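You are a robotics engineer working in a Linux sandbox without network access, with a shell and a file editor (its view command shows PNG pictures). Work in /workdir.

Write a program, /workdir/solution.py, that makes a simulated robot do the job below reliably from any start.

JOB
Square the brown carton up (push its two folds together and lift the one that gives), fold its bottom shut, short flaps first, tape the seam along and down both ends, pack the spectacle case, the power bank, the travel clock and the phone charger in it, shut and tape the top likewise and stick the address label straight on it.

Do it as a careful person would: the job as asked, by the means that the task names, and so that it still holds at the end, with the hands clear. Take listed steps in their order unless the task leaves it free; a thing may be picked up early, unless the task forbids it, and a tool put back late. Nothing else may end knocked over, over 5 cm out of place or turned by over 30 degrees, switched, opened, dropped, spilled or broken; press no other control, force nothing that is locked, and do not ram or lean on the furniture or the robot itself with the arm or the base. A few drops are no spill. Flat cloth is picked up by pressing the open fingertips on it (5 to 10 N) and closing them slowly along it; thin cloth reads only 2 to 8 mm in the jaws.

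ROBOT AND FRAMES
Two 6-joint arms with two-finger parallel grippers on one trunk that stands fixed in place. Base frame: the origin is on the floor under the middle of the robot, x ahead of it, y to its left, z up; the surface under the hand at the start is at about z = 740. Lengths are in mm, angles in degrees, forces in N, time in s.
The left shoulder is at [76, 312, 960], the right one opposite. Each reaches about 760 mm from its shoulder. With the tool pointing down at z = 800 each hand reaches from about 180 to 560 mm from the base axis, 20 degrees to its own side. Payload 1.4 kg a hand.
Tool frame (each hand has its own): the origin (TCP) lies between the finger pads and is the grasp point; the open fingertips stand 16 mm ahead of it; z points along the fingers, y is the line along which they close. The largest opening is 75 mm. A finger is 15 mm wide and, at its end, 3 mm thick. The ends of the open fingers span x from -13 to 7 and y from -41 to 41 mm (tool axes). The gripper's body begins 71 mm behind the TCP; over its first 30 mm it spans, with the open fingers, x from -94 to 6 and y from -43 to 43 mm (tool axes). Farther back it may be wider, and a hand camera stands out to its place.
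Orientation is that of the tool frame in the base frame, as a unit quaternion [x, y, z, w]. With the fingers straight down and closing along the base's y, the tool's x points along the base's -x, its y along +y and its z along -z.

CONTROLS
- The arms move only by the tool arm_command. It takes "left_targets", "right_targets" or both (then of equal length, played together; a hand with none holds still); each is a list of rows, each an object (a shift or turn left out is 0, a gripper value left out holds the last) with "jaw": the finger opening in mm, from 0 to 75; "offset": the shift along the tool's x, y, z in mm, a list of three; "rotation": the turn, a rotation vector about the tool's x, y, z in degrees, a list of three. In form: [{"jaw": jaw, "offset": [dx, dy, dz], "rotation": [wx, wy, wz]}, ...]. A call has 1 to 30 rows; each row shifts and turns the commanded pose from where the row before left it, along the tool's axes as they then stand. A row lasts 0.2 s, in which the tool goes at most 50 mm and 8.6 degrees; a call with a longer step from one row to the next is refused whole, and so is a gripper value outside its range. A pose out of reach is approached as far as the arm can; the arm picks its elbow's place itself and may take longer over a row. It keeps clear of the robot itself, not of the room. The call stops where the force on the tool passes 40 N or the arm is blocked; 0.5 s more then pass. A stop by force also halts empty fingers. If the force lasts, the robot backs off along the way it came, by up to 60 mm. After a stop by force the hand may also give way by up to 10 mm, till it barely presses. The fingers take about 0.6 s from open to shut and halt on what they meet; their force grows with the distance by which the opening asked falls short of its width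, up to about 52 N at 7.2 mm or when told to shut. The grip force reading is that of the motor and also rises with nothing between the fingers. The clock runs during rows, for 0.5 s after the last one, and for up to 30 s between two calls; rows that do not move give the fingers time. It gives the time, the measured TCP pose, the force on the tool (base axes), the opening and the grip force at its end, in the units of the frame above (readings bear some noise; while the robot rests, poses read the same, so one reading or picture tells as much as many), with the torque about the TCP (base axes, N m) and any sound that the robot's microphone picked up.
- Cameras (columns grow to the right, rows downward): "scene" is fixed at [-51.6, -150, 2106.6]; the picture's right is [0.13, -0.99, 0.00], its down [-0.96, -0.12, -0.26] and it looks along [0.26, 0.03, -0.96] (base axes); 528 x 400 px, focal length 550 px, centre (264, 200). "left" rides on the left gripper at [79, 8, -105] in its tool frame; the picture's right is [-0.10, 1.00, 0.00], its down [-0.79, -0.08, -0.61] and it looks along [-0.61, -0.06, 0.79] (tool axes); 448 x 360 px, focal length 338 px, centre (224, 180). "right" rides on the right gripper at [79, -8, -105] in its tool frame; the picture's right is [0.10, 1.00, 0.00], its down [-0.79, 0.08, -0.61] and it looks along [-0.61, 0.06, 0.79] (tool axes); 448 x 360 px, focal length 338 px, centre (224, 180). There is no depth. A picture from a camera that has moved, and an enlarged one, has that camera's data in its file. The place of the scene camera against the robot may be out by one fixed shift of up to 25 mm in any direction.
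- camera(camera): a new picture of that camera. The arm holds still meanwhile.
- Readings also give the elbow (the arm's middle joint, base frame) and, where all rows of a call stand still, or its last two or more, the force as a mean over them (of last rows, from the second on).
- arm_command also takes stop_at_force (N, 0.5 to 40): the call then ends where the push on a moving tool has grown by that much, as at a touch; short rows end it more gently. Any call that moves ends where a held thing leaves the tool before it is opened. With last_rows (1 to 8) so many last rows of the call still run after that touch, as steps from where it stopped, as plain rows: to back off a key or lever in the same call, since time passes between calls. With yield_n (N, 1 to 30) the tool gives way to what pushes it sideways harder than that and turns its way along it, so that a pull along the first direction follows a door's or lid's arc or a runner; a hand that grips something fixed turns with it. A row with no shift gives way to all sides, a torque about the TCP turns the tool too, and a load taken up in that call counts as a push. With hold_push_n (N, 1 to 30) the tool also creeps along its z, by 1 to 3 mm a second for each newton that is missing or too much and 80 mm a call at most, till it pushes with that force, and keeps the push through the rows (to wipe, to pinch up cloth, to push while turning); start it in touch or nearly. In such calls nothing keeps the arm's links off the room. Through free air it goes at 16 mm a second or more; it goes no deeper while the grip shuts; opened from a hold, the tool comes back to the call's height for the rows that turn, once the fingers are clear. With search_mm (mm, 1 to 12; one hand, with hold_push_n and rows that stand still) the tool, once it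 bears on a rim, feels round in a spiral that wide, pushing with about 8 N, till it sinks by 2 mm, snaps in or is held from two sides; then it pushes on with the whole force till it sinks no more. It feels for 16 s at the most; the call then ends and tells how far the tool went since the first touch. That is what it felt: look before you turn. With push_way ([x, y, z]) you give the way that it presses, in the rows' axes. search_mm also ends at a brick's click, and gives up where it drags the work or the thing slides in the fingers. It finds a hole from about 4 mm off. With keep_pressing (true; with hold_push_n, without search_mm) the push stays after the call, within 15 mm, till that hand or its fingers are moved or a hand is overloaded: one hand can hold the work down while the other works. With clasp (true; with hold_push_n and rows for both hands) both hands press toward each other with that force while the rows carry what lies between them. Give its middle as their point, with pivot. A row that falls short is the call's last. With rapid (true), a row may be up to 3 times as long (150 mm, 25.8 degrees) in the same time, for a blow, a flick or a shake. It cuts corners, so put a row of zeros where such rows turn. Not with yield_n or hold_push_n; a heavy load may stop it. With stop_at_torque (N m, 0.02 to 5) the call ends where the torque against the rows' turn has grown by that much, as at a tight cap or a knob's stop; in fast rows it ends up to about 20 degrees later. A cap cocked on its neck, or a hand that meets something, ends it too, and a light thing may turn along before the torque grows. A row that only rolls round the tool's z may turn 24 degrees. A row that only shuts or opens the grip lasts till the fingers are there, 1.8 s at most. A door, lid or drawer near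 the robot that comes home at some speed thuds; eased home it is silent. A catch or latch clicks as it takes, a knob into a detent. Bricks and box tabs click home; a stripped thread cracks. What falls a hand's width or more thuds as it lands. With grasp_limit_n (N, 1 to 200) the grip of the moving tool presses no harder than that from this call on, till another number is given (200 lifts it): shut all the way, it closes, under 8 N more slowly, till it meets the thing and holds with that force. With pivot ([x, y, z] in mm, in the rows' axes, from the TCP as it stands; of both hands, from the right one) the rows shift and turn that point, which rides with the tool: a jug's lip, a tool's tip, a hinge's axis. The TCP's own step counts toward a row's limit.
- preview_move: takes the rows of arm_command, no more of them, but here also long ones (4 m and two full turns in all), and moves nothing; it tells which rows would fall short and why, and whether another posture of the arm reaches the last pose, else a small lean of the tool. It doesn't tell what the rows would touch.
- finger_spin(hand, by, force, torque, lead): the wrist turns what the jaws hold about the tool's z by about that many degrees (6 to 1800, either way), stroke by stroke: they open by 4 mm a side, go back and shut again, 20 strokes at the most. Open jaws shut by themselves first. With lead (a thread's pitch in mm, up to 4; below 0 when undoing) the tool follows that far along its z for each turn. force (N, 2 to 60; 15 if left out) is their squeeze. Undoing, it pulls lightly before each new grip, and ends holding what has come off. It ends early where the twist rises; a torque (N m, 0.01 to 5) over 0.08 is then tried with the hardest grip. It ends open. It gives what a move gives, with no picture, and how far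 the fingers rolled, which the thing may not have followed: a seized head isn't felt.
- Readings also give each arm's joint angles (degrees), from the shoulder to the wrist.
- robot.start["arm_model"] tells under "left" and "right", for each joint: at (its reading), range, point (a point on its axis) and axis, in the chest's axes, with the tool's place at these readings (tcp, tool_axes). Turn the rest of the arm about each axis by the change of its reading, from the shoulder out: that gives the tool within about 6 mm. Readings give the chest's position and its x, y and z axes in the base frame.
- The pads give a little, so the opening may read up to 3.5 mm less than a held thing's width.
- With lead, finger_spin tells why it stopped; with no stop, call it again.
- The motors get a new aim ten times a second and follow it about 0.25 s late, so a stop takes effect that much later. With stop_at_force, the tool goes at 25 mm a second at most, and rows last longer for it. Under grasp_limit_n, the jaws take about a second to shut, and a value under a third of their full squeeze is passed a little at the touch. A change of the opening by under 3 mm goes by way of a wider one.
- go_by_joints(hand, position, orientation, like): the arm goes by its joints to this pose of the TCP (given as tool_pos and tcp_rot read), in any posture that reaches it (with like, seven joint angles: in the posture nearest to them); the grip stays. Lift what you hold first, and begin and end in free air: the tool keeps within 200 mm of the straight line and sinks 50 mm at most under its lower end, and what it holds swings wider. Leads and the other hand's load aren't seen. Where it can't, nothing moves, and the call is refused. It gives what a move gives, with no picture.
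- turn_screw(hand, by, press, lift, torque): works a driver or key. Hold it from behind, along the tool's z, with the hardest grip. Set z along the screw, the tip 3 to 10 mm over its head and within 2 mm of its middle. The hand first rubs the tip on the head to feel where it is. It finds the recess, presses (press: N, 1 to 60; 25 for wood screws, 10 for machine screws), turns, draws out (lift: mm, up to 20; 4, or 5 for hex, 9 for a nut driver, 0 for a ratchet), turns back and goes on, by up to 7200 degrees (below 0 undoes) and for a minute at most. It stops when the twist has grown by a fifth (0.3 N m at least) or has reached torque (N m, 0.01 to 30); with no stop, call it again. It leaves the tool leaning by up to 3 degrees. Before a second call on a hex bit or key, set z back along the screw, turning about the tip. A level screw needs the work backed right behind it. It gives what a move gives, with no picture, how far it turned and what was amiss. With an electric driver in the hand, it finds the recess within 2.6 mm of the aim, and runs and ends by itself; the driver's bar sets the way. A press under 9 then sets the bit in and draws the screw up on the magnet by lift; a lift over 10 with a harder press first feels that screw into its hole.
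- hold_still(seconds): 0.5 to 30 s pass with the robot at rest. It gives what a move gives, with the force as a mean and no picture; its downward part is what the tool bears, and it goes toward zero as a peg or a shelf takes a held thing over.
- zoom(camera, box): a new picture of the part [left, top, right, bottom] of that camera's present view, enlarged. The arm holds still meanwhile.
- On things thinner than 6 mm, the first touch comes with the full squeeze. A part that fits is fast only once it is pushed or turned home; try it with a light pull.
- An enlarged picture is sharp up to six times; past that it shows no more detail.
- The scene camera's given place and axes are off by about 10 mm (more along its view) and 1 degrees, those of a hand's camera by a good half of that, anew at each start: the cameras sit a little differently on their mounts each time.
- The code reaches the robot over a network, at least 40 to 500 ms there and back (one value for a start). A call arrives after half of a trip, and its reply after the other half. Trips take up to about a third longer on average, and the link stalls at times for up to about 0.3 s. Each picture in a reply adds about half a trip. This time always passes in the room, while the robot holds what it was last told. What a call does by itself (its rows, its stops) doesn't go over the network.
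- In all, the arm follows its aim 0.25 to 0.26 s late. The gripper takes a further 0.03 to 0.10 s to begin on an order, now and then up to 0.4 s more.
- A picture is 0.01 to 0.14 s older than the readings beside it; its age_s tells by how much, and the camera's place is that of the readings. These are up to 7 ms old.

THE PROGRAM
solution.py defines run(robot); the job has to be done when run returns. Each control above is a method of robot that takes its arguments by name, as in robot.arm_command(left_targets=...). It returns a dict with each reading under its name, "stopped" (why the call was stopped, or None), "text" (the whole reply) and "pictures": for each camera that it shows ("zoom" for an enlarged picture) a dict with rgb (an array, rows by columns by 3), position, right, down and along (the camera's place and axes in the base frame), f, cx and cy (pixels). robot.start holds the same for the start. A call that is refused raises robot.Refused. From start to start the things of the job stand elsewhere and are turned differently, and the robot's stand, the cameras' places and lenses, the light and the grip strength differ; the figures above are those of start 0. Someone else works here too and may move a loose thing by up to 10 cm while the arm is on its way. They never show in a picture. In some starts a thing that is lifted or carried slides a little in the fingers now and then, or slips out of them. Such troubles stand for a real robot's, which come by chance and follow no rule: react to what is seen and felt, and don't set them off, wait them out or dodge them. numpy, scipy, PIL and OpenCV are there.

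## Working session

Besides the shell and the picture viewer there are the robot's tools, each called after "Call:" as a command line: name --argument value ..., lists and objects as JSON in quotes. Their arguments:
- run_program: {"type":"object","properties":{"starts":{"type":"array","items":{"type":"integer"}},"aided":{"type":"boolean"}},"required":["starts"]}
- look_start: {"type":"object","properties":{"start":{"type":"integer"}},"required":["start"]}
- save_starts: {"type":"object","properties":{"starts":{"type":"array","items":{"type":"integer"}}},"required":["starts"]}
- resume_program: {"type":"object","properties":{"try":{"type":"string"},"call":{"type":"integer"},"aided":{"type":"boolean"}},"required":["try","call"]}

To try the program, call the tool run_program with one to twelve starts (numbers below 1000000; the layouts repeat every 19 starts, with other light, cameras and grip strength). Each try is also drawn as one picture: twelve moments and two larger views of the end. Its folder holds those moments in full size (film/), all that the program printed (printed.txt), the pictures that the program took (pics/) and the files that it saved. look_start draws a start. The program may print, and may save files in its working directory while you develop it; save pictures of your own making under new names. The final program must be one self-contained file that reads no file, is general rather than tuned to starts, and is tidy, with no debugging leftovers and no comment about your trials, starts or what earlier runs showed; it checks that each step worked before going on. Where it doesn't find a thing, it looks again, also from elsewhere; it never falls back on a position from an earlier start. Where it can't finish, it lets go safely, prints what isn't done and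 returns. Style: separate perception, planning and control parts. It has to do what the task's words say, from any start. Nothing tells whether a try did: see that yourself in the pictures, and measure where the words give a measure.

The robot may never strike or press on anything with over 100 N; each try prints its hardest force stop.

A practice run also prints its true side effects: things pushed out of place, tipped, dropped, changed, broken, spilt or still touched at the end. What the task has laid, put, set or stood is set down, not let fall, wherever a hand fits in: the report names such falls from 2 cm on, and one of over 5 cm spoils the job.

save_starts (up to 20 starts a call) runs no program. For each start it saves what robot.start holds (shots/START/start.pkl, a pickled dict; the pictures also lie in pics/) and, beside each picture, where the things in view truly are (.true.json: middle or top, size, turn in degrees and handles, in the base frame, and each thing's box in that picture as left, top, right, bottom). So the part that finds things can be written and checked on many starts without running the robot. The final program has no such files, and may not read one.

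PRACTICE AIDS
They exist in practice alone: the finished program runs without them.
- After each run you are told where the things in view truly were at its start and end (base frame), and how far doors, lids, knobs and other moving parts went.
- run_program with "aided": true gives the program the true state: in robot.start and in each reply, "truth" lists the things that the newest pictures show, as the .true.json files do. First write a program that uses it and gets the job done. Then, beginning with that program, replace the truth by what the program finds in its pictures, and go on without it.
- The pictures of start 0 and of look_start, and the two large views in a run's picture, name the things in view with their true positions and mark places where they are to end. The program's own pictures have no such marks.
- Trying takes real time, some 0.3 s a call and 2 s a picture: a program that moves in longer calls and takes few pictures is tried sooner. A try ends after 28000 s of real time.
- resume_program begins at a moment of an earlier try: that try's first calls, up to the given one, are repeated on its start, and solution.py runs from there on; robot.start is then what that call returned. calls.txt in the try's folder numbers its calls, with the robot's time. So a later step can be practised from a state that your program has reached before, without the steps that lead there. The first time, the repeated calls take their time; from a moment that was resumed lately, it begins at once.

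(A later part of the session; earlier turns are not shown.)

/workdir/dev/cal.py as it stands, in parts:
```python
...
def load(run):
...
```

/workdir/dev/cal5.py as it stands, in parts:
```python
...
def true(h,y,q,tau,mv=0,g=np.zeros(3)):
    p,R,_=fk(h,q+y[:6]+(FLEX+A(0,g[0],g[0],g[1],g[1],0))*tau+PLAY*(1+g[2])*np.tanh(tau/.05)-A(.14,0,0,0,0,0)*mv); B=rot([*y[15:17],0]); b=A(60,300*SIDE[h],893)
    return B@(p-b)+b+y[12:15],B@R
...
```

```bash
cd /workdir; cat dev/cal.py dev/cal5.py dev/cal6.py; cat solution.py
```

```text
from lab import *
import sys
from scipy.optimize import least_squares
def load(run):
    f=f'/tmp/m_{run}.pkl'
    if os.path.exists(f): return pickle.load(open(f,'rb'))
    D,T=pickle.load(open(f'../runs/{run}/cal.pkl','rb')); D=[d for d in D if d['cam']!='scene']
    sift=cv2.SIFT_create(900,contrastThreshold=.015,enable_precise_upscale=True)
    mask=np.full((360,448),255,np.uint8); cv2.fillPoly(mask,[np.array([(0,235),(130,130),(160,130),(130,270),(330,270),(300,130),(335,130),(448,225),(448,360),(0,360)])],0)
    for d in D:
        p=d['pic']; g=cv2.cvtColor(np.asarray(p['rgb'],np.uint8),cv2.COLOR_RGB2GRAY); k,de=sift.detectAndCompute(g,mask)
        d['uv']=np.array([x.pt for x in k]); d['de']=np.sqrt(de/de.sum(1,keepdims=True)); d['ray']=np.c_[(d['uv']+.5-[p['cx'],p['cy']])/p['f'],np.ones(len(k))]; p['rgb']=None
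    M=[]; bf=cv2.BFMatcher()
    for i in range(len(D)):
        for j in range(i):
            m=np.array([(a.queryIdx,a.trainIdx) for a,b in bf.knnMatch(D[i]['de'],D[j]['de'],2) if a.distance<.75*b.distance])
            if len(m)<15: continue
            E,ok=cv2.findEssentialMat(D[i]['ray'][m[:,0],:2],D[j]['ray'][m[:,1],:2],np.eye(3),cv2.RANSAC,.999,1.2/338)
            if ok is None or ok.sum()<15: continue
            M+=[(i,j,a,b) for a,b in m[ok[:,0]>0]]
    pickle.dump((D,T,np.array(M)),open(f,'wb')); return D,T,np.array(M)
def campose(p): return np.array(p['position'],float),np.column_stack([p['right'],p['down'],p['along']])
def epi(P,R,I,J,a,b):
    u=np.einsum('nij,nj->ni',R[I],a); v=np.einsum('nij,nj->ni',R[J],b); t=P[J]-P[I]
    n1=np.cross(t,u); n2=np.cross(t,v)
    return 338*(n1*v).sum(1)/np.sqrt((n1*n1).sum(1)+(n2*n2).sum(1))
def torque(h,q):
    s=SIDE[h]; p,R,(sh,el,w0,w)=fk(h,q); n=rz(-s*q[0])@[0,1,0]; a5=np.cross(unit(w-w0),n)*s
    m=[((sh+el)/2,1.24),((el+w0)/2,.85),((w0+w)/2,.46),(w,.35),(w+R[:,2]*85,.75)]
    return np.array([0]+[sum(np.cross(c-o,[0,0,-k*9.81e-3])@ax for c,k in m[i:]) for i,(o,ax) in enumerate(((sh,n),(el,n),(w0,n),(w,a5),(w,-s*R[:,2])))])
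def gn(fun,x,sig,scales=(20,8,3,1.5,.8,.6,.6,.6)):
    for c in scales:
        r=fun(x); J=np.column_stack([(fun(x+np.eye(len(x))[k]*1e-3)-r)/1e-3 for k in range(len(x))]); w=1/(1+(r/c)**2)/max(c,1.5)**2
        H=J.T@(J*w[:,None])+np.diag(1/sig**2); x=x-np.linalg.solve(H,J.T@(w*r)+x/sig**2)
    return x,fun(x),np.sqrt(np.diag(np.linalg.inv(H)))
if __name__=='__main__':
  np.set_printoptions(precision=2)
  for run in sys.argv[1:]:
    D,T,M=load(run); print(run,len(M)); M=M[np.random.default_rng(0).permutation(len(M))[:20000]]
    a=np.array([unit(D[i]['ray'][k]) for i,_,k,_ in M]); b=np.array([unit(D[j]['ray'][k]) for _,j,_,k in M]); I,J=M[:,0],M[:,1]
    for d in D:
        h=d['cam']; p=A(*d['last'][h+'_tool_pos']); R=Rot.from_quat(d['last'][h+'_tcp_rot']).as_matrix(); d['qm']=np.delete(d['last'][h+'_joint angles'],2); c,C=campose(d['pic'])
        p,R,_=fk(h,d['qm']); d['mount']=(R.T@(c-p),R.T@C); d['tau']=torque(h,d['qm'])
    print(np.std([d['mount'][0] for d in D[:26]],0),D[0]['mount'][0])
    def poses(x,mode):
        P=[];Q=[]
        for n,d in enumerate(D):
            h=d['cam']; y=x[(h=='right')*24:][:24]; dq=y[:6].copy()
            if mode>0: dq+=y[12:18]*d['tau']
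            if mode>1: dq+=y[18:24]*np.where(np.abs(d['tau'])>1e-3,np.tanh(d['tau']/.1),np.sign(d['q']-d['qm']))
            p,R,_=fk(h,d['qm']+dq); P.append(p+R@(d['mount'][0]+y[6:9])); Q.append(R@rot(y[9:12])@d['mount'][1])
        return np.array(P),np.array(Q)
    sig=np.tile([3]*6+[5]*3+[.6]*3+[1]*12,2)
    for mode in(0,1,2):
        x,r,sd=gn(lambda x:epi(*poses(x,mode),I,J,a,b),np.zeros(48),sig); print(mode,'med',np.median(np.abs(r)).round(3)); print(x.reshape(2,24)[:,:12+6*mode])
    print(sd[:24])
    P,Q=poses(x,2)
    z,r,_=gn(lambda z:epi(P+z.reshape(-1,6)[:,:3],Rot.from_rotvec(np.radians(z.reshape(-1,6)[:,3:])).as_matrix()@Q,I,J,a,b),np.zeros(6*len(D)),np.tile([5]*3+[1]*3,len(D)),(2,1,.6,.6))
    print('free',np.median(np.abs(r)).round(3),z.reshape(-1,6).std(0))
from cal import *
np.set_printoptions(precision=2)
FLEX=A(0,.045,.045,.35,.35,0); PLAY=A(0,.15,.15,.15,.15,0)
def true(h,y,q,tau,mv=0,g=np.zeros(3)):
    p,R,_=fk(h,q+y[:6]+(FLEX+A(0,g[0],g[0],g[1],g[1],0))*tau+PLAY*(1+g[2])*np.tanh(tau/.05)-A(.14,0,0,0,0,0)*mv); B=rot([*y[15:17],0]); b=A(60,300*SIDE[h],893)
    return B@(p-b)+b+y[12:15],B@R
for run in sys.argv[1:]:
    D,T,M=load(run); M=M[np.random.default_rng(0).permutation(len(M))[:15000]]
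    a=np.array([unit(D[i]['ray'][k]) for i,_,k,_ in M]); b=np.array([unit(D[j]['ray'][k]) for _,j,_,k in M]); I,J=M[:,0],M[:,1]
    for d in D:
        h=d['cam']; p=A(*d['last'][h+'_tool_pos']); R=Rot.from_quat(d['last'][h+'_tcp_rot']).as_matrix(); d['qm']=ik(h,p,R); c,C=campose(d['pic'])
        d['mount']=(R.T@(c-p),R.T@C); d['tau']=torque(h,d['qm'])
    ref={h:ik(h,A(400,200*SIDE[h],800),DOWN) for h in SIDE}; tr={h:torque(h,ref[h]) for h in SIDE}
    def par(x):
        Y={}
        for k,h in enumerate(SIDE):
            y=x[k*17:][:17].copy(); e=y[12:15].copy(); y[12:15]=0; y[12:15]=e+fk(h,ref[h])[0]-true(h,y,ref[h],tr[h],0,x[34:])[0]; Y[h]=y
        return Y
    def poses(x):
        P=[];Q=[];Y=par(x)
        for d in D:
            y=Y[d['cam']]; p,R=true(d['cam'],y,d['qm'],d['tau'],np.sign(d['q']-d['qm']),x[34:]); P.append(p+R@(d['mount'][0]+y[6:9])); Q.append(R@rot(y[9:12])@d['mount'][1])
        return np.array(P),np.array(Q)
    for st in(1e-3,1):
        x,r,sd=gn(lambda x:epi(*poses(x),I,J,a,b),np.zeros(37),np.r_[np.tile([.4,.5,.5,2,2,2]+[6,3,6]+[.5]*3+[3]*3+[st]*2,2),.03,.3,.5]); print(run,np.median(np.abs(r)).round(3),x[34:]); print(x[:34].reshape(2,17))
        P,Q=poses(x); u=np.einsum('nij,nj->ni',Q[I],a); v=np.einsum('nij,nj->ni',Q[J],b); n=np.cross(u,v); s=(np.cross(P[J]-P[I],v)*n).sum(1)/(n*n).sum(1)
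        X=(P[I]+u*s[:,None])[(np.abs(r)<.6)&((n*n).sum(1)>.1)]; Y=X-T['carton leaflet']['centre']; c=A(-25,0,36)
        for t in(20,10,5,3,3):
            Z=Y[(np.abs(Y[:,1])<215)&(X[:,2]>760)&(np.abs(Y[:,0]-c[0]-Y[:,1:]@c[1:]/100)<t)]; c=np.linalg.lstsq(np.c_[np.ones(len(Z)),Z[:,1:]/100],Z[:,0],rcond=None)[0]
        print('leaf',c)
    print(sd[:17])
from cal import *
np.set_printoptions(precision=1)
FLEX=A(0,.03,.03,.2,.2,0); PLAY=A(0,.15,.15,.15,.15,0)
def true(h,y,q,tau,mv=0):
    p,R,_=fk(h,q+y[:6]+FLEX*tau+PLAY*np.tanh(tau/.05)-A(.14,0,0,0,0,0)*mv); return p+y[12:15],R
W=[('left',(400,-60,820),rx(-55)@rz(-90)@DOWN,0),('left',(450,120,820),frame((1,0,-.45),(0,1,0)),0),('right',(400,-290,820),rx(55)@rz(-90)@DOWN,0),('right',(410,-350,1030),frame((1,0,0),(0,.4,-1)),195),('right',(410,100,950),frame((1,0,0),(0,-1,-.4)),195)]
for run in sys.argv[1:]:
    D,T,M0=load(run)
    for d in D:
        h=d['cam']; p=A(*d['last'][h+'_tool_pos']); R=Rot.from_quat(d['last'][h+'_tcp_rot']).as_matrix(); d['qm']=ik(h,p,R); c,C=campose(d['pic'])
        d['mount']=(R.T@(c-p),R.T@C); d['tau']=torque(h,d['qm'])
    ref={h:ik(h,A(400,200*SIDE[h],800),DOWN) for h in SIDE}; tr={h:torque(h,ref[h]) for h in SIDE}
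    def par(x):
        Y={}
        for k,h in enumerate(SIDE):
            y=x[k*15:][:15].copy(); e=y[12:15].copy(); y[12:15]=0; y[12:15]=e+fk(h,ref[h])[0]-true(h,y,ref[h],tr[h])[0]; Y[h]=y
        return Y
    rng=np.random.default_rng(0)
    for it in range(7):
        S=np.arange(52) if it==0 else np.r_[rng.permutation(26)[:10],26+rng.permutation(26)[:10]]
        M=M0[np.isin(M0[:,0],S)&np.isin(M0[:,1],S)]; a=np.array([unit(D[i]['ray'][k]) for i,_,k,_ in M]); b=np.array([unit(D[j]['ray'][k]) for _,j,_,k in M]); I,J=M[:,0],M[:,1]
        def poses(x):
            P=np.zeros((52,3));Q=np.zeros((52,3,3));Y=par(x)
            for n in S:
                d=D[n]; y=Y[d['cam']]; p,R=true(d['cam'],y,d['qm'],d['tau'],np.sign(d['q']-d['qm'])); P[n]=p+R@(d['mount'][0]+y[6:9]); Q[n]=R@rot(y[9:12])@d['mount'][1]
            return P,Q
        x,r,sd=gn(lambda x:epi(*poses(x),I,J,a,b),np.zeros(30),np.tile([.4,.5,.5,2,2,2]+[6,3,6]+[.5]*3+[3]*3,2)); Y=par(x); E=[]
        for h,p,R,l in W: q=ik(h,p,R); p,R=true(h,Y[h],q,torque(h,q)); E.append(p+R[:,0]*l)
        if it==0: E0=np.array(E)
        print(len(M),np.median(np.abs(r)).round(2),np.linalg.norm(E-E0,axis=1),x[[6,8,21,23]])
import sys; sys.path.insert(0,'/workdir/dev')
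from geo import *
import builtins
def run(robot):
    L=Lab(robot); rng=np.random.default_rng(1); B=[(A(600,0,700),np.eye(3),A(600,1500,150))]; D=[]
    lf=A(*L.truth['carton leaflet']['centre']); home=dict(L.cmd)
    import geo; geo.print=lambda *a:None
    for h in SIDE: L.jm(h,*fk(h,A(-35,0,85,80,90,0))[:2])
    D.append(dict(cam='scene',pic=L.cam('scene')))
    for h in SIDE:
        n=0; home=L.cmd[h]
        while n<26:
            X=lf+[-60-rng.random()*60,rng.normal()*90+40,rng.normal()*50-40]
            q=A(rng.uniform(-25,70),rng.uniform(-40,70),rng.uniform(40,150),rng.uniform(-75,80),rng.uniform(15,165),rng.uniform(-110,110))
            p,R,_=fk(h,q); c=p+R@[79,0,-105]
            if unit(X-c)@R@[-.61,0,.79]<.94 or np.linalg.norm(X-c)<250 or c[0]>lf[0]-200: continue
            S=arm(h,q,75)[:-14]
            if min(boxgap(S,*b) for b in world(L)+B)<40: continue
            o='left' if h=='right' else 'right'
            if gap(arm(h,q),arm(o,ik(o,*L.pose(o))))<50 or gap(S,arm(h,q)[-14:-7])<30: continue
            try: plan(L,h,p,R,B,w=75,m=30)
            except TypeError: continue
            r=L.call('hold_still',seconds=.5); e=L.extra()
            D.append(dict(cam=h,pic=L.cam(h),last=dict(L.last),q=q)); n+=1
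            if np.linalg.norm(L.pose(h)[0]-p)>25: print('off',h,n,L.st(h)); L.gj(h,*L.pose(h))
        plan(L,h,*home,B,w=75)
    pickle.dump((D,L.truth),open('cal.pkl','wb')); L.done()
```

```bash
cd /workdir; for r in 016 017 018 024 025 027 028 029; do echo "=== $r"; ls runs/${r}_start9 | tr '\n' ' '; done; ls runs/018_start9/*.py 2>/dev/null; cat dev/show.sh dev/mont.py dev/dry.py dev/pic.py; cat shots/9/*.true.json 2>/dev/null | head -5; ls shots/9 shots/9/*
```

```text
=== 016
calls.txt film film.png hist.pkl log.txt pics printed.txt solution.py === 017
calls.txt film film.png hist.pkl log.txt pics printed.txt solution.py === 018
calls.txt film film.png hist.pkl log.txt pics printed.txt solution.py === 024
calls.txt film film.png hist.pkl log.txt pics printed.txt solution.py === 025
calls.txt film film.png hist.pkl log.txt pics printed.txt solution.py === 027
calls.txt film film.png hist.pkl log.txt pics printed.txt solution.py === 028
calls.txt film film.png hist.pkl log.txt pics printed.txt solution.py === 029
calls.txt film film.png hist.pkl log.txt pics printed.txt solution.py runs/018_start9/solution.py
#!/bin/bash
# show.sh cols scale [log tail]
cd /workdir; R=$(ls -d runs/* | tail -1); tail -n ${3:-100} $R/log.txt; dev/mont.py a ${1:-3} ${2:-0.8} $(ls $R/pics/*.png | grep -v /000_)
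#!/usr/bin/env python3
"""mont.py out cols scale files..."""
import sys,cv2,numpy as np,os
out,cols,sc=sys.argv[1],int(sys.argv[2]),float(sys.argv[3])
ims=[]
for f in sys.argv[4:]:
    im=cv2.imread(f)
    if im is None: continue
    im=cv2.resize(im,None,fx=sc,fy=sc,interpolation=cv2.INTER_AREA if sc<1 else cv2.INTER_CUBIC)
    cv2.putText(im,os.path.basename(f)[:-4],(3,14),0,.5,(0,255,255),1); ims.append(im)
H=max(i.shape[0] for i in ims);W=max(i.shape[1] for i in ims)
rows=(len(ims)+cols-1)//cols
M=np.zeros((rows*H,cols*W,3),np.uint8)
for k,i in enumerate(ims): M[k//cols*H:k//cols*H+i.shape[0],k%cols*W:k%cols*W+i.shape[1]]=i
cv2.imwrite('/workdir/v/'+out+'.png',M); print(M.shape)
#!/usr/bin/env python3
"""runs solution.py (a lab experiment) against a robot that just follows its commands"""
import sys,os,pickle,runpy,re; sys.path.insert(0,'/workdir/dev'); os.makedirs('/tmp/dry',exist_ok=True); os.chdir('/tmp/dry')
import lab; from lab import *
class Fake:
    Refused=KeyError
    def __init__(s): s.start=pickle.load(open('/workdir/shots/%s/start.pkl'%re.search(r'@lab\((\d+)',open('/workdir/solution.py').read())[1],'rb'))
def call(s,name,**kw):
    r=dict(s.last,stopped=None,text='',pictures=dict(s.r.start['pictures'],zoom=s.scene)); s.n+=1
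    for h in SIDE: r[h+'_tool_pos']=s.cmd[h][0]; r[h+'_tcp_rot']=Rot.from_matrix(s.cmd[h][1]).as_quat()
    return s.take(r)
Lab.call=call
import builtins; P=print
builtins.print=lambda *a,**k:P(*a,**k) if (a and str(a[0]).startswith(('UNREACH','real','!'))) or k else None
runpy.run_path('/workdir/solution.py')['run'](Fake())
from lab import *
def load(f):
    p=json.load(open(f+'.json')); p={k:np.array(v) if isinstance(v,list) else v for k,v in p.items()}; p['bgr']=cv2.imread(f+'.png'); return p
def ortho(p,c,z,yaw,w,h,s):
    u,v=np.meshgrid(np.arange(w*s)/s-w/2,np.arange(h*s)/s-h/2)
    X=np.stack([u,-v,0*u],-1)@rz(yaw).T+[c[0],c[1],z]; q=proj(p,X).astype(np.float32)
    im=cv2.remap(p['bgr'],q[...,0],q[...,1],cv2.INTER_CUBIC)
    for x in range(-160,161,20):
        for y in range(-80,81,20): cv2.circle(im,(int((x+w/2)*s),int((h/2-y)*s)),2 if x%100 or y else 4,(255,255,0),-1)
    return im
if __name__=='__main__':
  p=load('../runs/005_start9/pics/007_zoom')
  cv2.imwrite('../v/a.png',np.vstack([ortho(p,(378,-543),z,5,380,170,3) for z in (796,742)]))
shots/9/start.pkl

shots/9:
pics
start.pkl

shots/9/pics:
000_left.json
000_left.png
000_left.true.json
000_right.json
000_right.png
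000_right.true.json
000_scene.json
000_scene.png
000_scene.true.json
```

Call:
look_start --start 9

```text
clock: 0.0
left_tool_pos: [266.0, 461.1, 953.3]
left_tcp_rot: [-0.002, 1.0, 0.005, -0.002]
left_force: [0.2, -0.1, 0.3]
left_moment: [0.0, 0.02, 0.03]
left_width: 74.9
left_grip_force: 0.0
left_joint angles: [-32.5, 5.7, 0.0, 104.7, 69.4, 90.7, -32.3]
left_elbow: [98.9, 325.0, 1222.9]
right_tool_pos: [296.3, -154.5, 975.6]
right_tcp_rot: [0.0, 1.0, 0.004, 0.0]
right_force: [-0.3, -0.4, -0.4]
right_moment: [0.02, 0.02, -0.01]
right_width: 74.9
right_grip_force: 0.1
right_joint angles: [27.2, 9.3, 0.0, 95.6, 74.9, 89.6, 27.2]
right_elbow: [115.0, -271.1, 1220.9]
chest position: [0.0, -0.0, 960.2]
chest axes: [[1.0, -0.0004, 0.0], [0.0004, 1.0, 0.0], [0.0, 0.0, 1.0]]
pictures: runs/045_start9/pics/000_scene.png, runs/045_start9/pics/000_right.png, runs/045_start9/pics/000_left.png
```

View /workdir/runs/045_start9/pics/000_scene.png

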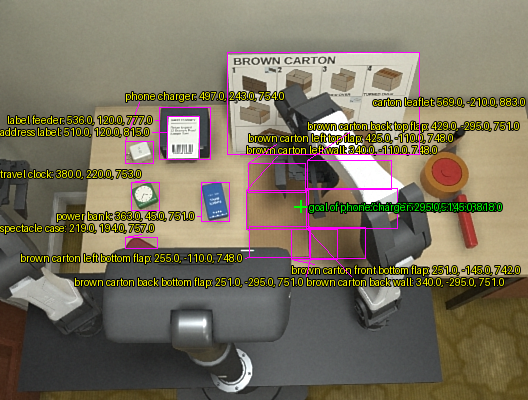

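```bash
cd /workdir; for r in 016 017 018 023 024 025 026 027 028 029; do echo "=== $r"; cat runs/${r}_start9/solution.py | tail -n +3; done
```

```text
=== 016
@lab(9,('013_start9',8))
def run(L):
    RL=rx(-35)@ry(-10)@DOWN; RR=rx(35)@ry(-10)@DOWN
    for F,hr in ((0,0),(3,0),(10,3),(10,5),(10,7),(10,8)):
        c=A(*L.truth['inside']['top']); x=c[0]+43; yl=c[1]+110; yr=c[1]-260
        L.gj('right',[x,yr-30,790],RR); L.gj('left',[x,yl+25,790],RL)
        L.go(left=([x,yl+25,745],RL),right=([x,yr-30,745],RR),step=7)
        zl=L.pose('left')[0][2]; zr=L.pose('right')[0][2]+hr
        for i in range(2):
            L.go(left=(L.cmd['left'][0]+[0,-3,zl-L.pose('left')[0][2]+6*(i==0)],RL),right=(L.cmd['right'][0]+[0,3,zr-L.pose('right')[0][2]+6*(i==0)],RR),step=15)
        L.go(left=(L.cmd['left'][0]+[0,-14,0],RL),right=(L.cmd['right'][0]+[0,16,0],RR),step=5)
        Pl=L.pose('left')[0];Pr=L.pose('right')[0]
        def both(F,d,**kw):
            pl=Pl; pr=Pr+d; u=unit(pl-pr)
            L.go(left=lean('left',pl,RL,-F*u+A(0,0,-2)),right=lean('right',pr,RR,F*u),step=8,turn=3,**kw)
        both(F,0);both(F,[0,2,25])
        print(F,'h',round(Pl[2]-zl,1),round(Pr[2]-zr+hr,1),L.n,L.st('right'),L.ang(),L.truth['back wall']['centre'])
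        if L.truth['left wall']['now']>5: break
        both(F,0)
        L.go(left=(Pl+[0,15,10],RL),right=(Pr+[0,-15,10],RR))
    for th in (20,40,60,75):
        a=np.radians(th); both(2,[0,150*(1-np.cos(a)),145*np.sin(a)])
        print(L.n,L.st('left'),L.st('right'),L.ang())
    L.cam('scene');L.cam('right');L.cam('left')
=== 017
@lab(9,('016_start9',56))
def run(L):
    RL=rx(-35)@ry(-10)@DOWN; RR=rx(35)@ry(-10)@DOWN
    Pl=L.pose('left')[0];Pr=L.pose('right')[0]-[0,0,20]
    def both(F,d,RL=RL,dl=0,**kw):
        pl=Pl+dl; pr=Pr+d; u=unit(pl-pr)
        L.go(left=lean('left',pl,RL,-F*u+A(0,0,-2)),right=lean('right',pr,RR,F*u),step=8,turn=3,**kw)
        print(L.n,L.st('left'),L.st('right'),L.ang())
    both(18,[0,0,25],wait=5); both(5,[0,0,25])
    def arc(th,F=2,**kw):
        a=np.radians(th); both(F,[0,150*(1-np.cos(a)),140*np.sin(a)],**kw)
    arc(20);arc(40)
    k=dict(RL=rx(-55)@ry(-10)@DOWN,dl=A(0,0,3))
    arc(60,**k);arc(75,**k);arc(90,**k)
    L.cam('scene');L.cam('right');L.cam('left')
    def back():
        p=L.cmd['right'][0].copy()
        for i in range(4):
            L.mv('right',d=[0,-25,-5],step=8);print(L.n,L.st('right'),L.ang())
        L.call('hold_still',seconds=10);print(L.ang())
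        L.mv('right',p,step=8)
    back()
    arc(105,**k);arc(120,**k)
    L.call('hold_still',seconds=5)
    L.cam('scene');L.cam('right');L.cam('left')
    back()
=== 018
@lab(9,('017_start9',63))
def run(L):
    RR=rx(35)@ry(-10)@DOWN
    P=L.pose('right')[0]
    def arc(th,F,**kw):
        a=np.radians(th); u=A(0,-np.cos(a),np.sin(a)); p=P+150*u-[0,5,150]
        L.go(right=lean('right',p,RR,-F*u),step=8,turn=3,**kw); print(L.n,th,L.st('right'),L.ang())
    arc(95,4)
    L.mv('left',d=[0,20,60]); L.mv('left',d=[0,150,80])
    for th in(105,115,125,135): arc(th,4)
    L.cam('scene');L.cam('left')
    for th in(125,115,105,95,85): arc(th,0)
    L.mv('right',d=[0,-40,20],step=8);print(L.n,L.st('right'),L.ang())
    L.mv('right',d=[0,-40,20],step=8);print(L.n,L.st('right'),L.ang())
    L.call('hold_still',seconds=10);print(L.ang())
    L.cam('scene')
=== 023
@lab(9,('019_start9',5))
def run(L):
    g=Gun(15,-195,-4)
    def st(): 
        o,G=g.of(*L.pose('right')); print(L.n,L.st('right'),o,L.ang(),L.extra())
    L.mv('right',d=[30,0,100])
    RL=rx(-35)@rz(-90)@DOWN
    L.jm('left',A(360,-60,830),RL,75); L.mv('left',A(360,-60,760),step=7); L.go(left=lean('left',A(360,-60,760),RL,(0,0,-10)),step=7)
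    G=g.work(0,10); o=A(420,-380,830)
    L.jm('right',*g.cmd(o+[0,-200,0],G)); L.go(right=g.cmd(o,G)); st()
    z=lambda:L.call('zoom',camera='left',box=[80,60,368,290])
    for h,F in((780,0),(765,0),(763,3),(763,8)):
        o[2]=h; L.go(right=g.cmd(o,G,(0,0,-F)),step=6,wait=2); st()
    z()
    for k in range(6):
        o[1]+=25; L.go(right=g.cmd(o,G,(0,0,-5)),step=6); st()
        if k%3==2: z()
    for k in range(3):
        o[2]+=15; L.go(right=g.cmd(o,G),step=6); st()
    z(); L.zoomat(o+[0,-40,20],160)
=== 024
@lab(9,('023_start9',27))
def run(L):
    g=Gun(15,-195,-4)
    def st(): 
        o,G=g.of(*L.pose('right')); t=L.truth['red tape gun']; print(L.n,L.st('right'),o,t['yaw'],t['tilt'],L.ang(),L.extra())
    z=lambda:L.call('zoom',camera='left',box=[160,180,384,360])
    def stroke(o,psi,phi,F,n=50):
        G=g.work(psi,phi); o=A(*o); m=rz(psi)@[0,1,0]
        L.go(right=g.cmd(o+[0,0,40],G)); L.go(right=g.cmd(o,G),step=6)
        L.go(right=g.cmd(o,G,(0,0,-F)),step=10,wait=5); st()
        o=o+m*n; L.go(right=g.cmd(o,G,(0,0,-F)),step=5); z()
        L.go(right=g.cmd(o,G),step=10); L.go(right=g.cmd(o+[0,0,40],G),step=6); st()
    stroke((380,-380,763),0,45,14)
    stroke((380,-330,763),0,-25,12)
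    L.mv('left',d=[0,50,120]); L.jm('left',*look('left',(320,-110,780),(0,-1,-.6),260))
    z=lambda:L.cam('left')
    stroke((350,-110,763),90,10,10,70); z(); L.zoomat((340,-230,750),200)
=== 025
@lab(9,('018_start9',70))
def run(L):
    RR=rx(35)@ry(-10)@DOWN
    P=A(341,-279,904)
    def arc(th,F,**kw):
        a=np.radians(th); u=A(0,-np.cos(a),np.sin(a)); p=P+150*u-[0,5,150]
        L.go(right=lean('right',p,RR,-F*unit(u+[0,0,2])),step=8,turn=3,**kw); print(L.n,th,L.st('right'),L.ang())
    arc(141,3);arc(146,3)
    for th in(125,105,85): arc(th,0)
    L.mv('right',d=[0,-60,40],step=8); L.call('hold_still',seconds=1); L.cam('scene'); print(L.ang())
    c=(A(*L.truth['left wall']['centre'])+L.truth['right wall']['centre'])/2; print(c)
    def pose(h,c,th,gap=0,F=0):
        s=SIDE[h]; R=ry(th)@rx(-s*55)@rz(-90)@DOWN
        return lean(h,c+[0,(110+gap)*s,0]-R@[2,0,17],R,(0,-s*F,.5*(F>0)))+(75,)
    def both(*a,step=10,turn=3,**k):
        L.go(left=pose('left',*a,**k),right=pose('right',*a,**k),step=step,turn=turn); print(L.n,L.st('left'),L.st('right'),L.ang())
    for h in SIDE: L.jm(h,*pose(h,c+[0,0,80],-45,50))
    both(c,-45,30); both(c,-45,0); both(c,-45,0,6)
    c[0]=345
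    both(c+[0,0,40],-45,0,6); both(c+[0,0,80],-30,0,6); both(c+[0,0,80],0,0,6); both(c+[0,0,75],18,0,6); both(c+[0,0,60],30,0,5)
    both(c+[0,0,60],30,0,0);both(c+[0,0,48],20,30)
    L.cam('scene');L.cam('left');L.cam('right')
=== 026
@lab(9,('025_start9',90))
def run(L):
    L.mv('left',d=[0,120,80]);L.mv('right',d=[0,-50,30],R=rx(40)@rz(-90)@DOWN)
    L.gj('right',A(418,-320,990),rz(-90)@DOWN); h='right'
    def fold(H,u,R,angs):
        def at(a,r=48):
            a=np.radians(a); return H+r*(u*np.sin(a)+[0,0,np.cos(a)])+3*(-u*np.cos(a)+[0,0,np.sin(a)])-R@[4,0,16],R,0
        p=at(-15)[0]; L.jm(h,A(*p[:2],1025),ry(-8)@R)
        for a in angs:
            L.go(**{h:at(a)},step=6); print(L.n,a,L.st(h),L.ang())
        L.mv(h,A(*L.cmd[h][0][:2],1025),ry(-8)@R); L.cam('scene'); print(L.n,L.ang())
    fold(A(418,-269,912),A(0,1,0),rz(-90)@DOWN,(-15,20,50,90,120,138,80))
    fold(A(410,-46,912),A(0,-1,0),rz(90)@DOWN,(-15,20,50,90,120,138,80))
=== 027
@lab(9,('025_start9',90))
def run(L):
    L.mv('left',d=[0,60,60]);L.mv('right',d=[0,-50,30],R=rx(40)@rz(-90)@DOWN)
    L.gj('right',A(400,-330,970),rx(30)@ry(-10)@DOWN)
    H={'right':A(400,-267,912),'left':A(392,-44,912)}
    def at(h,a,r=52):
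        s=SIDE[h]; u=A(0,-s,0); R=rx(-s*np.interp(a,[0,135],[35,20]))@ry(-10)@DOWN
        a=np.radians(a); return H[h]+r*(u*np.sin(a)+[0,0,np.cos(a)])+3*(-u*np.cos(a)+[0,0,np.sin(a)])-R@[2,0,16],R,0
    for h in SIDE: L.jm(h,*at(h,-25))
    for a in(0,15,30,50,70,90,110,125,140,150,110,80,50):
        L.go(**{h:at(h,a) for h in SIDE},step=6); print(L.n,a,L.st('left'),L.st('right'),L.ang())
    L.go(**{h:(L.cmd[h][0]+[0,70*SIDE[h],50],L.cmd[h][1]) for h in SIDE}); L.cam('scene'); print(L.n,L.ang())
=== 028
@lab(9,('027_start9',110))
def run(L):
    RR={'left':rx(-42)@rz(-90)@DOWN,'right':ry(-15)@rx(32)@rz(-90)@DOWN}
    H={'left':A(341,-115,916),'right':A(493,-185,916)}
    def at(h,a,r=55,F=0):
        s=SIDE[h]; u=A(s,0,0); R=RR[h]; w=36*(s>0)
        a=np.radians(a); n=-u*np.cos(a)+[0,0,np.sin(a)]
        return lean(h,H[h]+r*(u*np.sin(a)+[0,0,np.cos(a)])+4*n-R@[2,0,17]-u*(w/2+3),R,-n*F)+(w,)
    L.jm('left',at('left',-20)[0]+[0,110,20],RR['left'],36); L.jm('right',at('right',-20)[0]+[-60,-110,0],RR['right']); L.mv('right',d=[60,0,0])
    for a,F in((-20,0),(0,0),(20,2),(40,4),(60,6),(75,7),(90,8)):
        L.go(**{h:at(h,a,F=F) for h in SIDE},step=8); print(L.n,a,L.st('left'),L.st('right'),L.ang())
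    L.go(left=at('left',90,r=97,F=8),step=6); print(L.n,L.st('left'),L.ang())
    L.go(left=at('left',90,r=97,F=18),step=6); print(L.n,L.st('left'),L.ang())
    L.go(right=at('right',90)); L.mv('right',d=[0,-150,60]); L.cam('scene'); L.cam('left'); print(L.n,L.st('left'),L.ang())
    L.jm('right',A(330,-630,900),DOWN,60); L.cam('right'); print(L.truth.get('red tape gun'))
=== 029
@lab(9,('027_start9',105))
def run(L):
    H={'right':A(400,-267,912),'left':A(392,-46,912)}
    def at(h,a,r=52,F=0):
        s=SIDE[h]; u=A(0,-s,0); R=rx(-s*np.interp(a,[0,100,140,160],[35,20,12,5 if s>0 else -5]))@ry(-10)@DOWN
        a=np.radians(a); n=-u*np.cos(a)+[0,0,np.sin(a)]
        return lean(h,H[h]+r*(u*np.sin(a)+[0,0,np.cos(a)])+3*n-R@[2,0,16],R,-F*n)+(0,)
    def go(a,F=0,**k):
        L.go(**{h:at(h,a,F=F) for h in SIDE},step=6,**k); print(L.n,a,L.st('left'),L.st('right'),L.truth['left bottom flap']['now'],L.truth['right bottom flap']['now'])
    go(130,4);go(130,4);L.call('hold_still',seconds=20);go(130,4);go(100);go(60)
    go(100,2);go(130,4);go(145,4);go(160,4);go(130);go(100);go(60)
    L.go(**{h:(L.cmd[h][0]+[0,70*SIDE[h],50],L.cmd[h][1]) for h in SIDE}); L.call('hold_still',seconds=20); L.cam('scene'); print(L.n,L.ang())
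```

```bash
cd /workdir; python3 -c "
import json
t=json.load(open('shots/9/pics/000_scene.true.json'))
for x in (t if isinstance(t,list) else t.get('things',t)): print(x)
"
```

```text
{'name': 'spectacle case', 'centre': [219.0, 194.0, 757.0], 'size': [52.0, 135.0, 34.0], 'yaw': 149.0, 'tilt': 0, 'foot_top_z': [740.0, 774.0], 'box': [125, 237, 157, 248]}
{'name': 'brown carton inside', 'top': [295.0, -145.0, 818.0], 'size': [208.0, 138.0], 'yaw': -90.0}
{'name': 'power bank', 'centre': [363.0, 45.0, 751.0], 'size': [52.0, 92.0, 23.0], 'yaw': 102.0, 'tilt': 0, 'foot_top_z': [740.0, 763.0], 'box': [201, 182, 229, 221]}
{'name': 'travel clock', 'centre': [380.0, 220.0, 753.0], 'size': [54.0, 54.0, 26.0], 'yaw': 115.0, 'tilt': 0, 'foot_top_z': [740.0, 766.0], 'box': [131, 182, 159, 210]}
{'name': 'phone charger', 'centre': [497.0, 243.0, 754.0], 'size': [42.0, 64.0, 28.0], 'yaw': 21.0, 'tilt': 0, 'foot_top_z': [740.0, 768.0], 'box': [125, 141, 153, 163]}
{'name': 'address label', 'centre': [510.0, 120.0, 815.0], 'size': [76.0, 114.0, 0.0], 'yaw': -90.0, 'tilt': 0, 'foot_top_z': [814.0, 816.0], 'box': [167, 116, 199, 159]}
{'name': 'brown carton left bottom flap', 'centre': [255.0, -110.0, 748.0], 'handles': [[225.0, -134.0, 749.0]], 'moves': 'turns', 'axis': [0.0, -1.0, 0.03], 'pivot': [293.0, -110.0, 748.0], 'now': 0.0, 'shut_open': [90.0, 0.0], 'box': [249, 226, 309, 257]}
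{'name': 'brown carton left wall', 'centre': [340.0, -110.0, 748.0], 'moves': 'turns', 'axis': [-1.0, 0.0, 0.0], 'pivot': [340.0, -185.0, 749.0], 'now': 2.0, 'shut_open': [90.0, 0.0], 'box': [246, 190, 308, 229]}
{'name': 'brown carton front bottom flap', 'centre': [251.0, -145.0, 742.0], 'handles': [[221.0, -109.0, 742.0]], 'moves': 'turns', 'axis': [0.0, 1.0, 0.0], 'pivot': [289.0, -145.0, 742.0], 'now': 0.0, 'shut_open': [90.0, 0.0], 'box': [291, 229, 337, 259]}
{'name': 'brown carton left top flap', 'centre': [425.0, -110.0, 748.0], 'handles': [[455.0, -110.0, 748.0]], 'moves': 'turns', 'axis': [0.0, 1.0, -0.03], 'pivot': [387.0, -110.0, 748.0], 'now': 0.0, 'shut_open': [90.0, 0.0], 'box': [248, 163, 305, 192]}
{'name': 'brown carton back wall', 'centre': [340.0, -295.0, 751.0], 'moves': 'turns', 'axis': [-1.0, 0.0, 0.0], 'pivot': [340.0, -405.0, 749.0], 'now': 178.0, 'shut_open': [90.0, 0.0], 'box': [306, 188, 397, 228]}
{'name': 'brown carton back bottom flap', 'centre': [251.0, -295.0, 751.0], 'handles': [[221.0, -331.0, 751.0]], 'moves': 'turns', 'axis': [0.0, -1.0, 0.0], 'pivot': [289.0, -295.0, 751.0], 'now': 0.0, 'shut_open': [90.0, 0.0], 'box': [310, 227, 365, 258]}
{'name': 'brown carton front top flap', 'centre': [429.0, -145.0, 742.0], 'handles': [[459.0, -145.0, 742.0]], 'moves': 'turns', 'axis': [0.0, -1.0, 0.0], 'pivot': [391.0, -145.0, 742.0], 'now': 0.0, 'shut_open': [90.0, 0.0]}
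{'name': 'brown carton back top flap', 'centre': [429.0, -295.0, 751.0], 'handles': [[458.0, -295.0, 751.0]], 'moves': 'turns', 'axis': [0.0, 1.0, 0.0], 'pivot': [391.0, -295.0, 751.0], 'now': 0.0, 'shut_open': [90.0, 0.0], 'box': [307, 160, 391, 189]}
{'name': 'carton leaflet', 'centre': [569.0, -210.0, 883.0], 'size': [420.0, 145.0, 287.0], 'yaw': -90.0, 'tilt': 0, 'foot_top_z': [740.0, 1027.0], 'box': [227, 52, 419, 154]}
{'name': 'label feeder', 'centre': [536.0, 120.0, 777.0], 'size': [120.0, 118.0, 75.0], 'yaw': -90.0, 'tilt': 0, 'foot_top_z': [740.0, 815.0], 'box': [159, 107, 210, 159]}
```

```bash
cd /workdir; for r in 019 030 031 032 033 034 035 036 037 038 041 042 043; do echo "=== $r"; cat runs/${r}_start9/solution.py | tail -n +3; done
```

```text
=== 019
@lab(9)
def run(L):
    g=Gun(15,-195,-8)
    o=A(412.6,-531,769)+rz(5)@[106,-60,0]
    p,R=g.tool(o,rz(5)); R=rz(6)@R; print(p,ik('right',p,R))
    L.gj('right',p+[0,0,110],R)
    L.mv('right',p+[0,0,40],jaw=60); L.mv('right',p,step=6,wait=2); print(L.st('right'))
    L.jaw('right',0)
    L.mv('right',d=[0,0,200],step=20); print(L.st('right'),L.truth.get('red tape gun'))
    G=g.work(-30,20); o=A(450,-640,860)
    L.gj('right',*g.cmd(o,G)); print(L.st('right'),g.of(*L.pose('right'))[0],L.truth.get('red tape gun'))
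    L.cam('scene'); L.cam('right');L.zoomat(o+[0,0,60],150)
=== 030
@lab(9,('029_start9',121))
def run(L):
    RR={'left':ry(-25)@rx(-42)@rz(-90)@DOWN,'right':rx(32)@rz(-90)@DOWN}
    H={'left':A(341,-150,916),'right':A(493,-165,916)}
    def at(h,a,r=52,F=0):
        s=SIDE[h]; u=A(s,0,0); R=RR[h] if s>0 else ry(np.interp(a,[0,40],[-15,0]))@RR[h]
        a=np.radians(a); n=-u*np.cos(a)+[0,0,np.sin(a)]
        return lean(h,H[h]+r*(u*np.sin(a)+[0,0,np.cos(a)])+5*n-R@[2,0,17],R,-n*F)+(0,)
    L.jm('left',at('left',-20)[0]+[0,150,20],RR['left']); L.jm('right',at('right',-20)[0]+[-60,-130,0],at('right',-20)[1]); L.mv('right',d=[60,0,0])
    for a,F in((-20,0),(0,0),(10,4),(30,7),(50,7),(70,7),(90,8),(100,12),(100,12),(70,0),(40,0),(10,0)):
        L.go(**{h:at(h,a,F=F) for h in SIDE},step=8,wait=15*(a==100)); print(L.n,a,L.st('left'),L.st('right'),L.ang())
    L.go(**{h:(L.cmd[h][0]+[0,150*SIDE[h],0],L.cmd[h][1]) for h in SIDE}); L.cam('scene'); print(L.n,L.ang())
=== 031
@lab(9,('030_start9',138))
def run(L):
    RL=rx(-42)@rz(-90)@DOWN; RR=rx(32)@rz(-90)@DOWN
    def l(x,z,F=(0,0,0),y=-35,**k):
        L.go(left=lean('left',A(x-21,y,z)-RL@[2,0,17],RL,F)+(36,),step=8,**k); print(L.n,L.st('left'),L.ang())
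    def r(x,z,F=(0,0,0),y=-150,**k):
        L.go(right=lean('right',A(x,y,z)-RR@[2,0,17],RR,F),step=8,**k); print(L.n,L.st('right'),L.ang())
    L.mv('left',d=[-30,0,0]); l(335,968); l(358,968)
    L.mv('right',A(480,-300,990),RR); r(475,965); r(455,948); r(445,925,(0,0,-8)); r(445,920,(0,0,-18))
    l(375,966,(5,0,-2)); l(392,955,(4,0,-5)); l(405,935,(1,0,-7)); l(410,921,(0,0,-7)); l(444,921,(3,0,-7)); l(444,920,(0,0,-16),wait=10)
    r(445,921); L.mv('right',d=[0,-150,60]); L.cam('scene'); L.cam('left'); print(L.n,L.st('left'),L.ang())
    g=Gun(15,-195,-8); o=A(363,-634,769)+rz(9)@[141.5,-51,0]; p,R=g.tool(o,rz(9))
    L.gj('right',p+[0,0,130],R)
    L.mv('right',p+[0,0,40],jaw=60); L.mv('right',p+[0,4,0],step=6,wait=2); L.jaw('right',0); L.mv('right',d=[0,0,250],step=20); print(L.n,L.st('right'))
=== 032
@lab(9,('031_start9',151))
def run(L):
    RL=rx(-42)@rz(-90)@DOWN; RR=rx(32)@rz(-90)@DOWN
    def l(x,z,F=(0,0,0),y=-25,**k):
        L.go(left=lean('left',A(x-21,y,z)-RL@[2,0,17],RL,F)+(36,),step=8,**k); print(L.n,L.st('left'),L.ang())
    l(462,921,(3,0,-6)); l(460,920,(0,0,-18),wait=10)
    L.mv('right',A(460,-170,945),RR); L.mv('right',d=[-30,-150,30]); L.cam('scene'); print(L.n,L.st('left'),L.ang())
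    W=A(*L.truth['right wall']['centre']); psi=L.truth['brown carton']['yaw']+90
    g=Gun(15,-195,-8); o=A(363,-634,769)+rz(9)@[141.5,-51,0]; p,R=g.tool(o,rz(9))
    L.gj('right',p+[0,0,130],R)
    L.mv('right',p+[0,0,40],jaw=60); L.mv('right',p+[0,4,0],step=6,wait=2); L.jaw('right',0); L.mv('right',d=[0,0,250],step=20); print(L.n,L.st('right'))
    g=Gun(15,-195,-4)
    def at(y,z,phi,F=(0,0,0)): return g.cmd(A(W[0],W[1],0)+rz(psi)@[0,y-2,z],g.work(psi,phi),rz(psi)@F)
    def go(*a,**k):
        L.go(right=at(*a),step=6,turn=3,**k); print(L.n,L.st('right'),g.of(*L.pose('right'))[0],L.ang(),L.extra())
    L.jm('right',*at(-150,880,-10)); go(-30,872,-10); go(-12,872,-10); go(-12,872,-10,(0,5,0),wait=3); L.cam('left')
    go(-12,895,-10,(0,4,0));go(-12,918,-10,(0,3,0));go(-8,927,0,(0,2,-2));go(5,930,10,(0,2,-5)); L.cam('left')
    go(40,930,10,(0,2,-5));go(80,930,10,(0,2,-5)); L.cam('left'); go(80,950,10); go(70,980,10);L.cam('left'); L.zoomat(W+[0,50,50],150)
=== 033
@lab(9,('032_start9',177))
def run(L):
    W=A(426,-204,866); psi=-4
    g=Gun(15,-195,-4)
    def at(y,z,phi,F=(0,0,0)): return g.cmd(A(W[0],W[1],0)+rz(psi)@[0,y-2,z],g.work(psi,phi),rz(psi)@F)
    def go(*a,**k):
        L.go(right=at(*a),step=6,turn=3,**k); print(L.n,L.st('right'),g.of(*L.pose('right'))[0],L.extra())
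    z=lambda:L.call('zoom',camera='left',box=[150,120,300,240])
    go(10,960,30); go(10,930,30); go(10,930,30,(0,0,-12),wait=5); z()
    go(40,930,30,(0,2,-12));go(80,930,30,(0,2,-12)); z(); go(80,930,30); go(80,970,30);z()
    L.go(right=at(-150,980,0),step=15); print(L.st('right'),L.ang()); z(); L.zoomat(W+[0,50,50],150)
=== 034
@lab(9,('032_start9',164))
def run(L):
    W=A(427,-204,866); psi=-3
    g=Gun(15,-195,-4)
    def at(y,z,phi,F=(0,0,0)): return g.cmd(A(W[0],W[1],0)+rz(psi)@[4,y+4,z+8],g.work(psi,phi),rz(psi)@F)
    def go(*a,q=0,**k):
        L.go(right=at(*a),step=8,turn=4,**k); o,G=trueroller(L,g)
        if not q or L.extra(): print(L.n,a,g.of(*L.pose('right'))[0].round(),'true',o.round(),rv(G@g.work(psi,0).T).round(),A(*L.last['right_force']).round(),L.extra())
        return 'rip' in L.extra()
    for phi,F in((-20,4),(-20,9),(10,4),(30,3),(30,8),(45,3),(45,8)):
        go(-50,876,phi,q=1); go(-12,876,phi,q=1); go(-12,876,phi,(0,F,0),wait=5); r=go(-12,890,phi,(0,F,0),q=1); r|=go(-12,890,phi,q=1); r|=go(-30,915,phi,q=1)
        if r: break
    L.call('zoom',camera='left',box=[150,120,300,240])
=== 035
@lab(9,('032_start9',164))
def run(L):
    T=Taper(L,(427,-206),-3); go=T.go
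    z=lambda:L.call('zoom',camera='left',box=[130,100,330,260])
    go(-40,868,-25); go(-12,868,-25); go(-12,868,-25,(4,0),wait=3)
    go(-12,895,-25,(3,2)); go(-12,918,-25,(3,2)); go(-10,930,-25,(0,2)); go(5,932,-20,(2,0)); go(15,930,-20,(2,-6)); z()
    go(70,930,-20,(2,-6));go(140,930,-20,(2,-6)); z()
    L.go(left=(L.pose('left')[0],L.pose('left')[1]),step=10); L.mv('left',d=[0,20,30],step=8); L.mv('left',d=[0,100,30]); print(L.n,L.ang())
    go(140,945,-20); RL=rx(-65)@rz(-90)@DOWN
    L.mv('left',A(440,70,850),RL,75); L.mv('left',A(440,38,850),step=8)
    L.go(**{h:(L.cmd[h][0]+[0,-90,0],L.cmd[h][1]) for h in SIDE},step=8); print(L.n,L.ang(),L.extra())
    c=L.truth['inside']; T.psi=c['yaw']+90; T.W=A(*c['top'][:2],0)+rz(T.psi)@[0,-113,0]; print('!',T.W,T.psi)
    if 'dry' in sys.argv[0]: T.W=A(427,-296,0)
    L.mv('left',d=[0,100,60]); L.jm('left',*look('left',(430,-70,890),(.3,-1,-.05),430))
    go(180,930,0,(2,-6));go(215,930,20,(2,-6)); L.cam('left'); print(L.ang())
    go(222,930,65,(2,-4)); go(236,926,70,(2,-1)); go(240,910,70,(0,-2)); L.cam('left'); go(239,890,70,(-1,-2)); go(239,860,70,(-1,-2)); L.cam('left')
    for phi in(60,50,40,30): go(240,858,phi,(0,-2))
    go(270,858,30); L.cam('left'); go(290,1000,0); L.cam('left'); print(L.ang())
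=== 036
@lab(9,('035_start9',184))
def run(L):
    T=Taper(L,(427,-291),0); go=T.go
    L.jm('left',*look('left',(430,-70,890),(.2,-1,-.25),560)); print('!',L.cmd['left'][0])
    def z():
        p=L.cam('left') if not hasattr(L,'lp') else L.lp; L.lp=p; u=proj(p,(427,-60,900)); L.call('zoom',camera='left',box=[int(v) for v in(u[0]-62,u[1]-50,u[0]+62,u[1]+50)])
    go(150,930,-10,(0,-5));go(200,930,10,(0,-5)); go(205,930,65,(0,-4)); go(220,930,70,(0,-3))
    go(234,927,70,(0,-1)); go(240,912,70); z(); go(239,890,70); go(239,860,70); z()
    for phi in(60,50,40,30): go(239,858,phi)
    z(); go(270,858,30); go(290,1000,0); z(); print(L.ang())
    go(-150,1030,0,step=25);L.zoomat((427,-180,900),150)
=== 037
@lab(9,('036_start9',189))
def run(L):
    T=Taper(L,(427,-291),0); go=T.go; T.x=-10
    go(222,930,78,(0,-3))
    R=rz(-50)@ry(-30)@rz(45)@DOWN; p=A(385,-140,918)-R[:,2]*16
    plan(L,'left',p+[0,0,30],R,[(A(427,-178,829),np.eye(3),A(79,114,89))],T.g)
    L.go(left=lean('left',p,R,(0,0,-15)),step=8); print(L.st('left'),L.extra())
    go(232,927,78,(-.5,-2)); go(238,918,78,(-1,0)); go(239,905,75,(-1,0)); go(239,890,72,(-2,0)); go(239,875,70,(-3,0)); go(239,860,70,(-4,0));go(239,845,70,(-5,0))
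    print(L.ang())
    for y in(239,250,260,270,285): go(y,850,70-(y-239)/3)
    L.zoomat((427,-60,900),150)
=== 038
@lab(9,('037_start9',201))
def run(L):
    T=Taper(L,(427,-297),0); go=T.go; T.x=-10
    p,R=L.pose('left'); L.mv('left',p+[0,0,25],R,step=15)
    plan(L,'left',*look('left',(430,-70,890),(.2,-1,-.25),580),[(A(427,-178,829),np.eye(3),A(79,114,89))],T.g)
    z=lambda:L.zoomat((427,-30,890),70)
    go(255,856,65); z(); go(275,856,55); z(); go(295,856,45); z(); go(315,856,35); z(); go(335,856,25); z(); go(355,860,15); z(); go(375,900,5); z()
    go(300,1000,0,step=20); go(-100,1030,0,step=25)
    p=L.cam('left'); u=proj(p,(427,-75,890)); L.call('zoom',camera='left',box=[int(v) for v in(u[0]-62,u[1]-50,u[0]+62,u[1]+50)])
=== 041
@lab(9,('037_start9',198))
def run(L):
    T=Taper(L,(427,-291),0); go=T.go; T.x=-10
    go(237,872,70,(-3,0)); go(236,868,70,(-3,0)); go(236,870,70,(0,0))
    p,R=L.pose('left'); L.mv('left',p+[0,0,25],R,step=15)
    plan(L,'left',*look('left',(430,-70,890),(.2,-1,-.25),580),[(A(427,-178,829),np.eye(3),A(79,114,89))],T.g,w=75)
    for y,phi in((236,60),(234,45),(232,35),(230,30),(228,25),(226,20),(224,15),(222,10)):
        go(y,870,phi)
        if 'snap' in L.extra(): break
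    L.zoomat((427,-50,860),70); go(270,870,phi); go(300,870,phi); go(330,870,phi)
    go(300,1000,0,step=20); go(-100,1030,0,step=25)
    p=L.cam('left'); u=proj(p,(427,-75,890)); L.call('zoom',camera='left',box=[int(v) for v in(u[0]-62,u[1]-50,u[0]+62,u[1]+50)])
=== 042
@lab(9,('041_start9',220))
def run(L):
    T=Taper(L,(427,-291),0); T.go(-250,1030,0,step=25)
    B=[(A(426,-199,829),np.eye(3),A(79,114,89))]
    R=frame((1,0,-.45),(0,1,0)); lab_=lambda:print(L.n,L.st('left'),{k:v for k,v in L.truth['address label'].items() if k not in('name','box')},L.extra())
    plan(L,'left',A(410,120,835),R,B,T.g,w=40); L.cam('left')
    L.mv('left',(452,120,822),step=10); lab_(); L.cam('left'); L.zoomat((490,120,815),80)
    L.jaw('left',0); lab_(); L.cam('left')
    L.mv('left',d=(-25,0,5),step=5); lab_(); L.cam('left')
    L.mv('left',d=(-60,0,10),step=8); lab_(); L.cam('left')
    L.mv('left',d=(-30,0,60),step=8); lab_(); L.cam('left'); L.zoomat((410,120,880),100)
=== 043
@lab(9,('042_start9',235))
def run(L):
    T=Taper(L,(427,-291),0)
    B=[(A(426,-199,829),np.eye(3),A(79,114,89))]
    R=rz(-90)@frame((1,0,-.5),(0,1,0))
    def lab_(z=1):
        e=L.extra()
        if z: L.zoomat((410,-180,920),90)
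        t=L.truth['address label']; print(L.n,L.st('left'),t['centre'],t['yaw'],t['tilt'],t['foot_top_z'],L.truth['brown carton']['centre'],e)
    L.mv('left',d=(0,0,130)); plan(L,'left',A(400,-174,1025),R,B,T.g,w=0); lab_()
    L.mv('left',(400,-174,990),step=6); lab_()
    L.mv('left',(400,-155,965),step=6); lab_(0)
    L.mv('left',(400,-146,945),step=6); lab_(0)
    L.mv('left',(400,-143,929),step=6); lab_(); L.cam('left')
    L.jaw('left',10); lab_(); L.cam('left')
    L.mv('left',d=(0,15,2),step=5); lab_(); L.cam('left')
    L.mv('left',d=(0,20,2),step=5); lab_()
    L.mv('left',d=(0,30,20),step=5); lab_(); L.cam('left')
```

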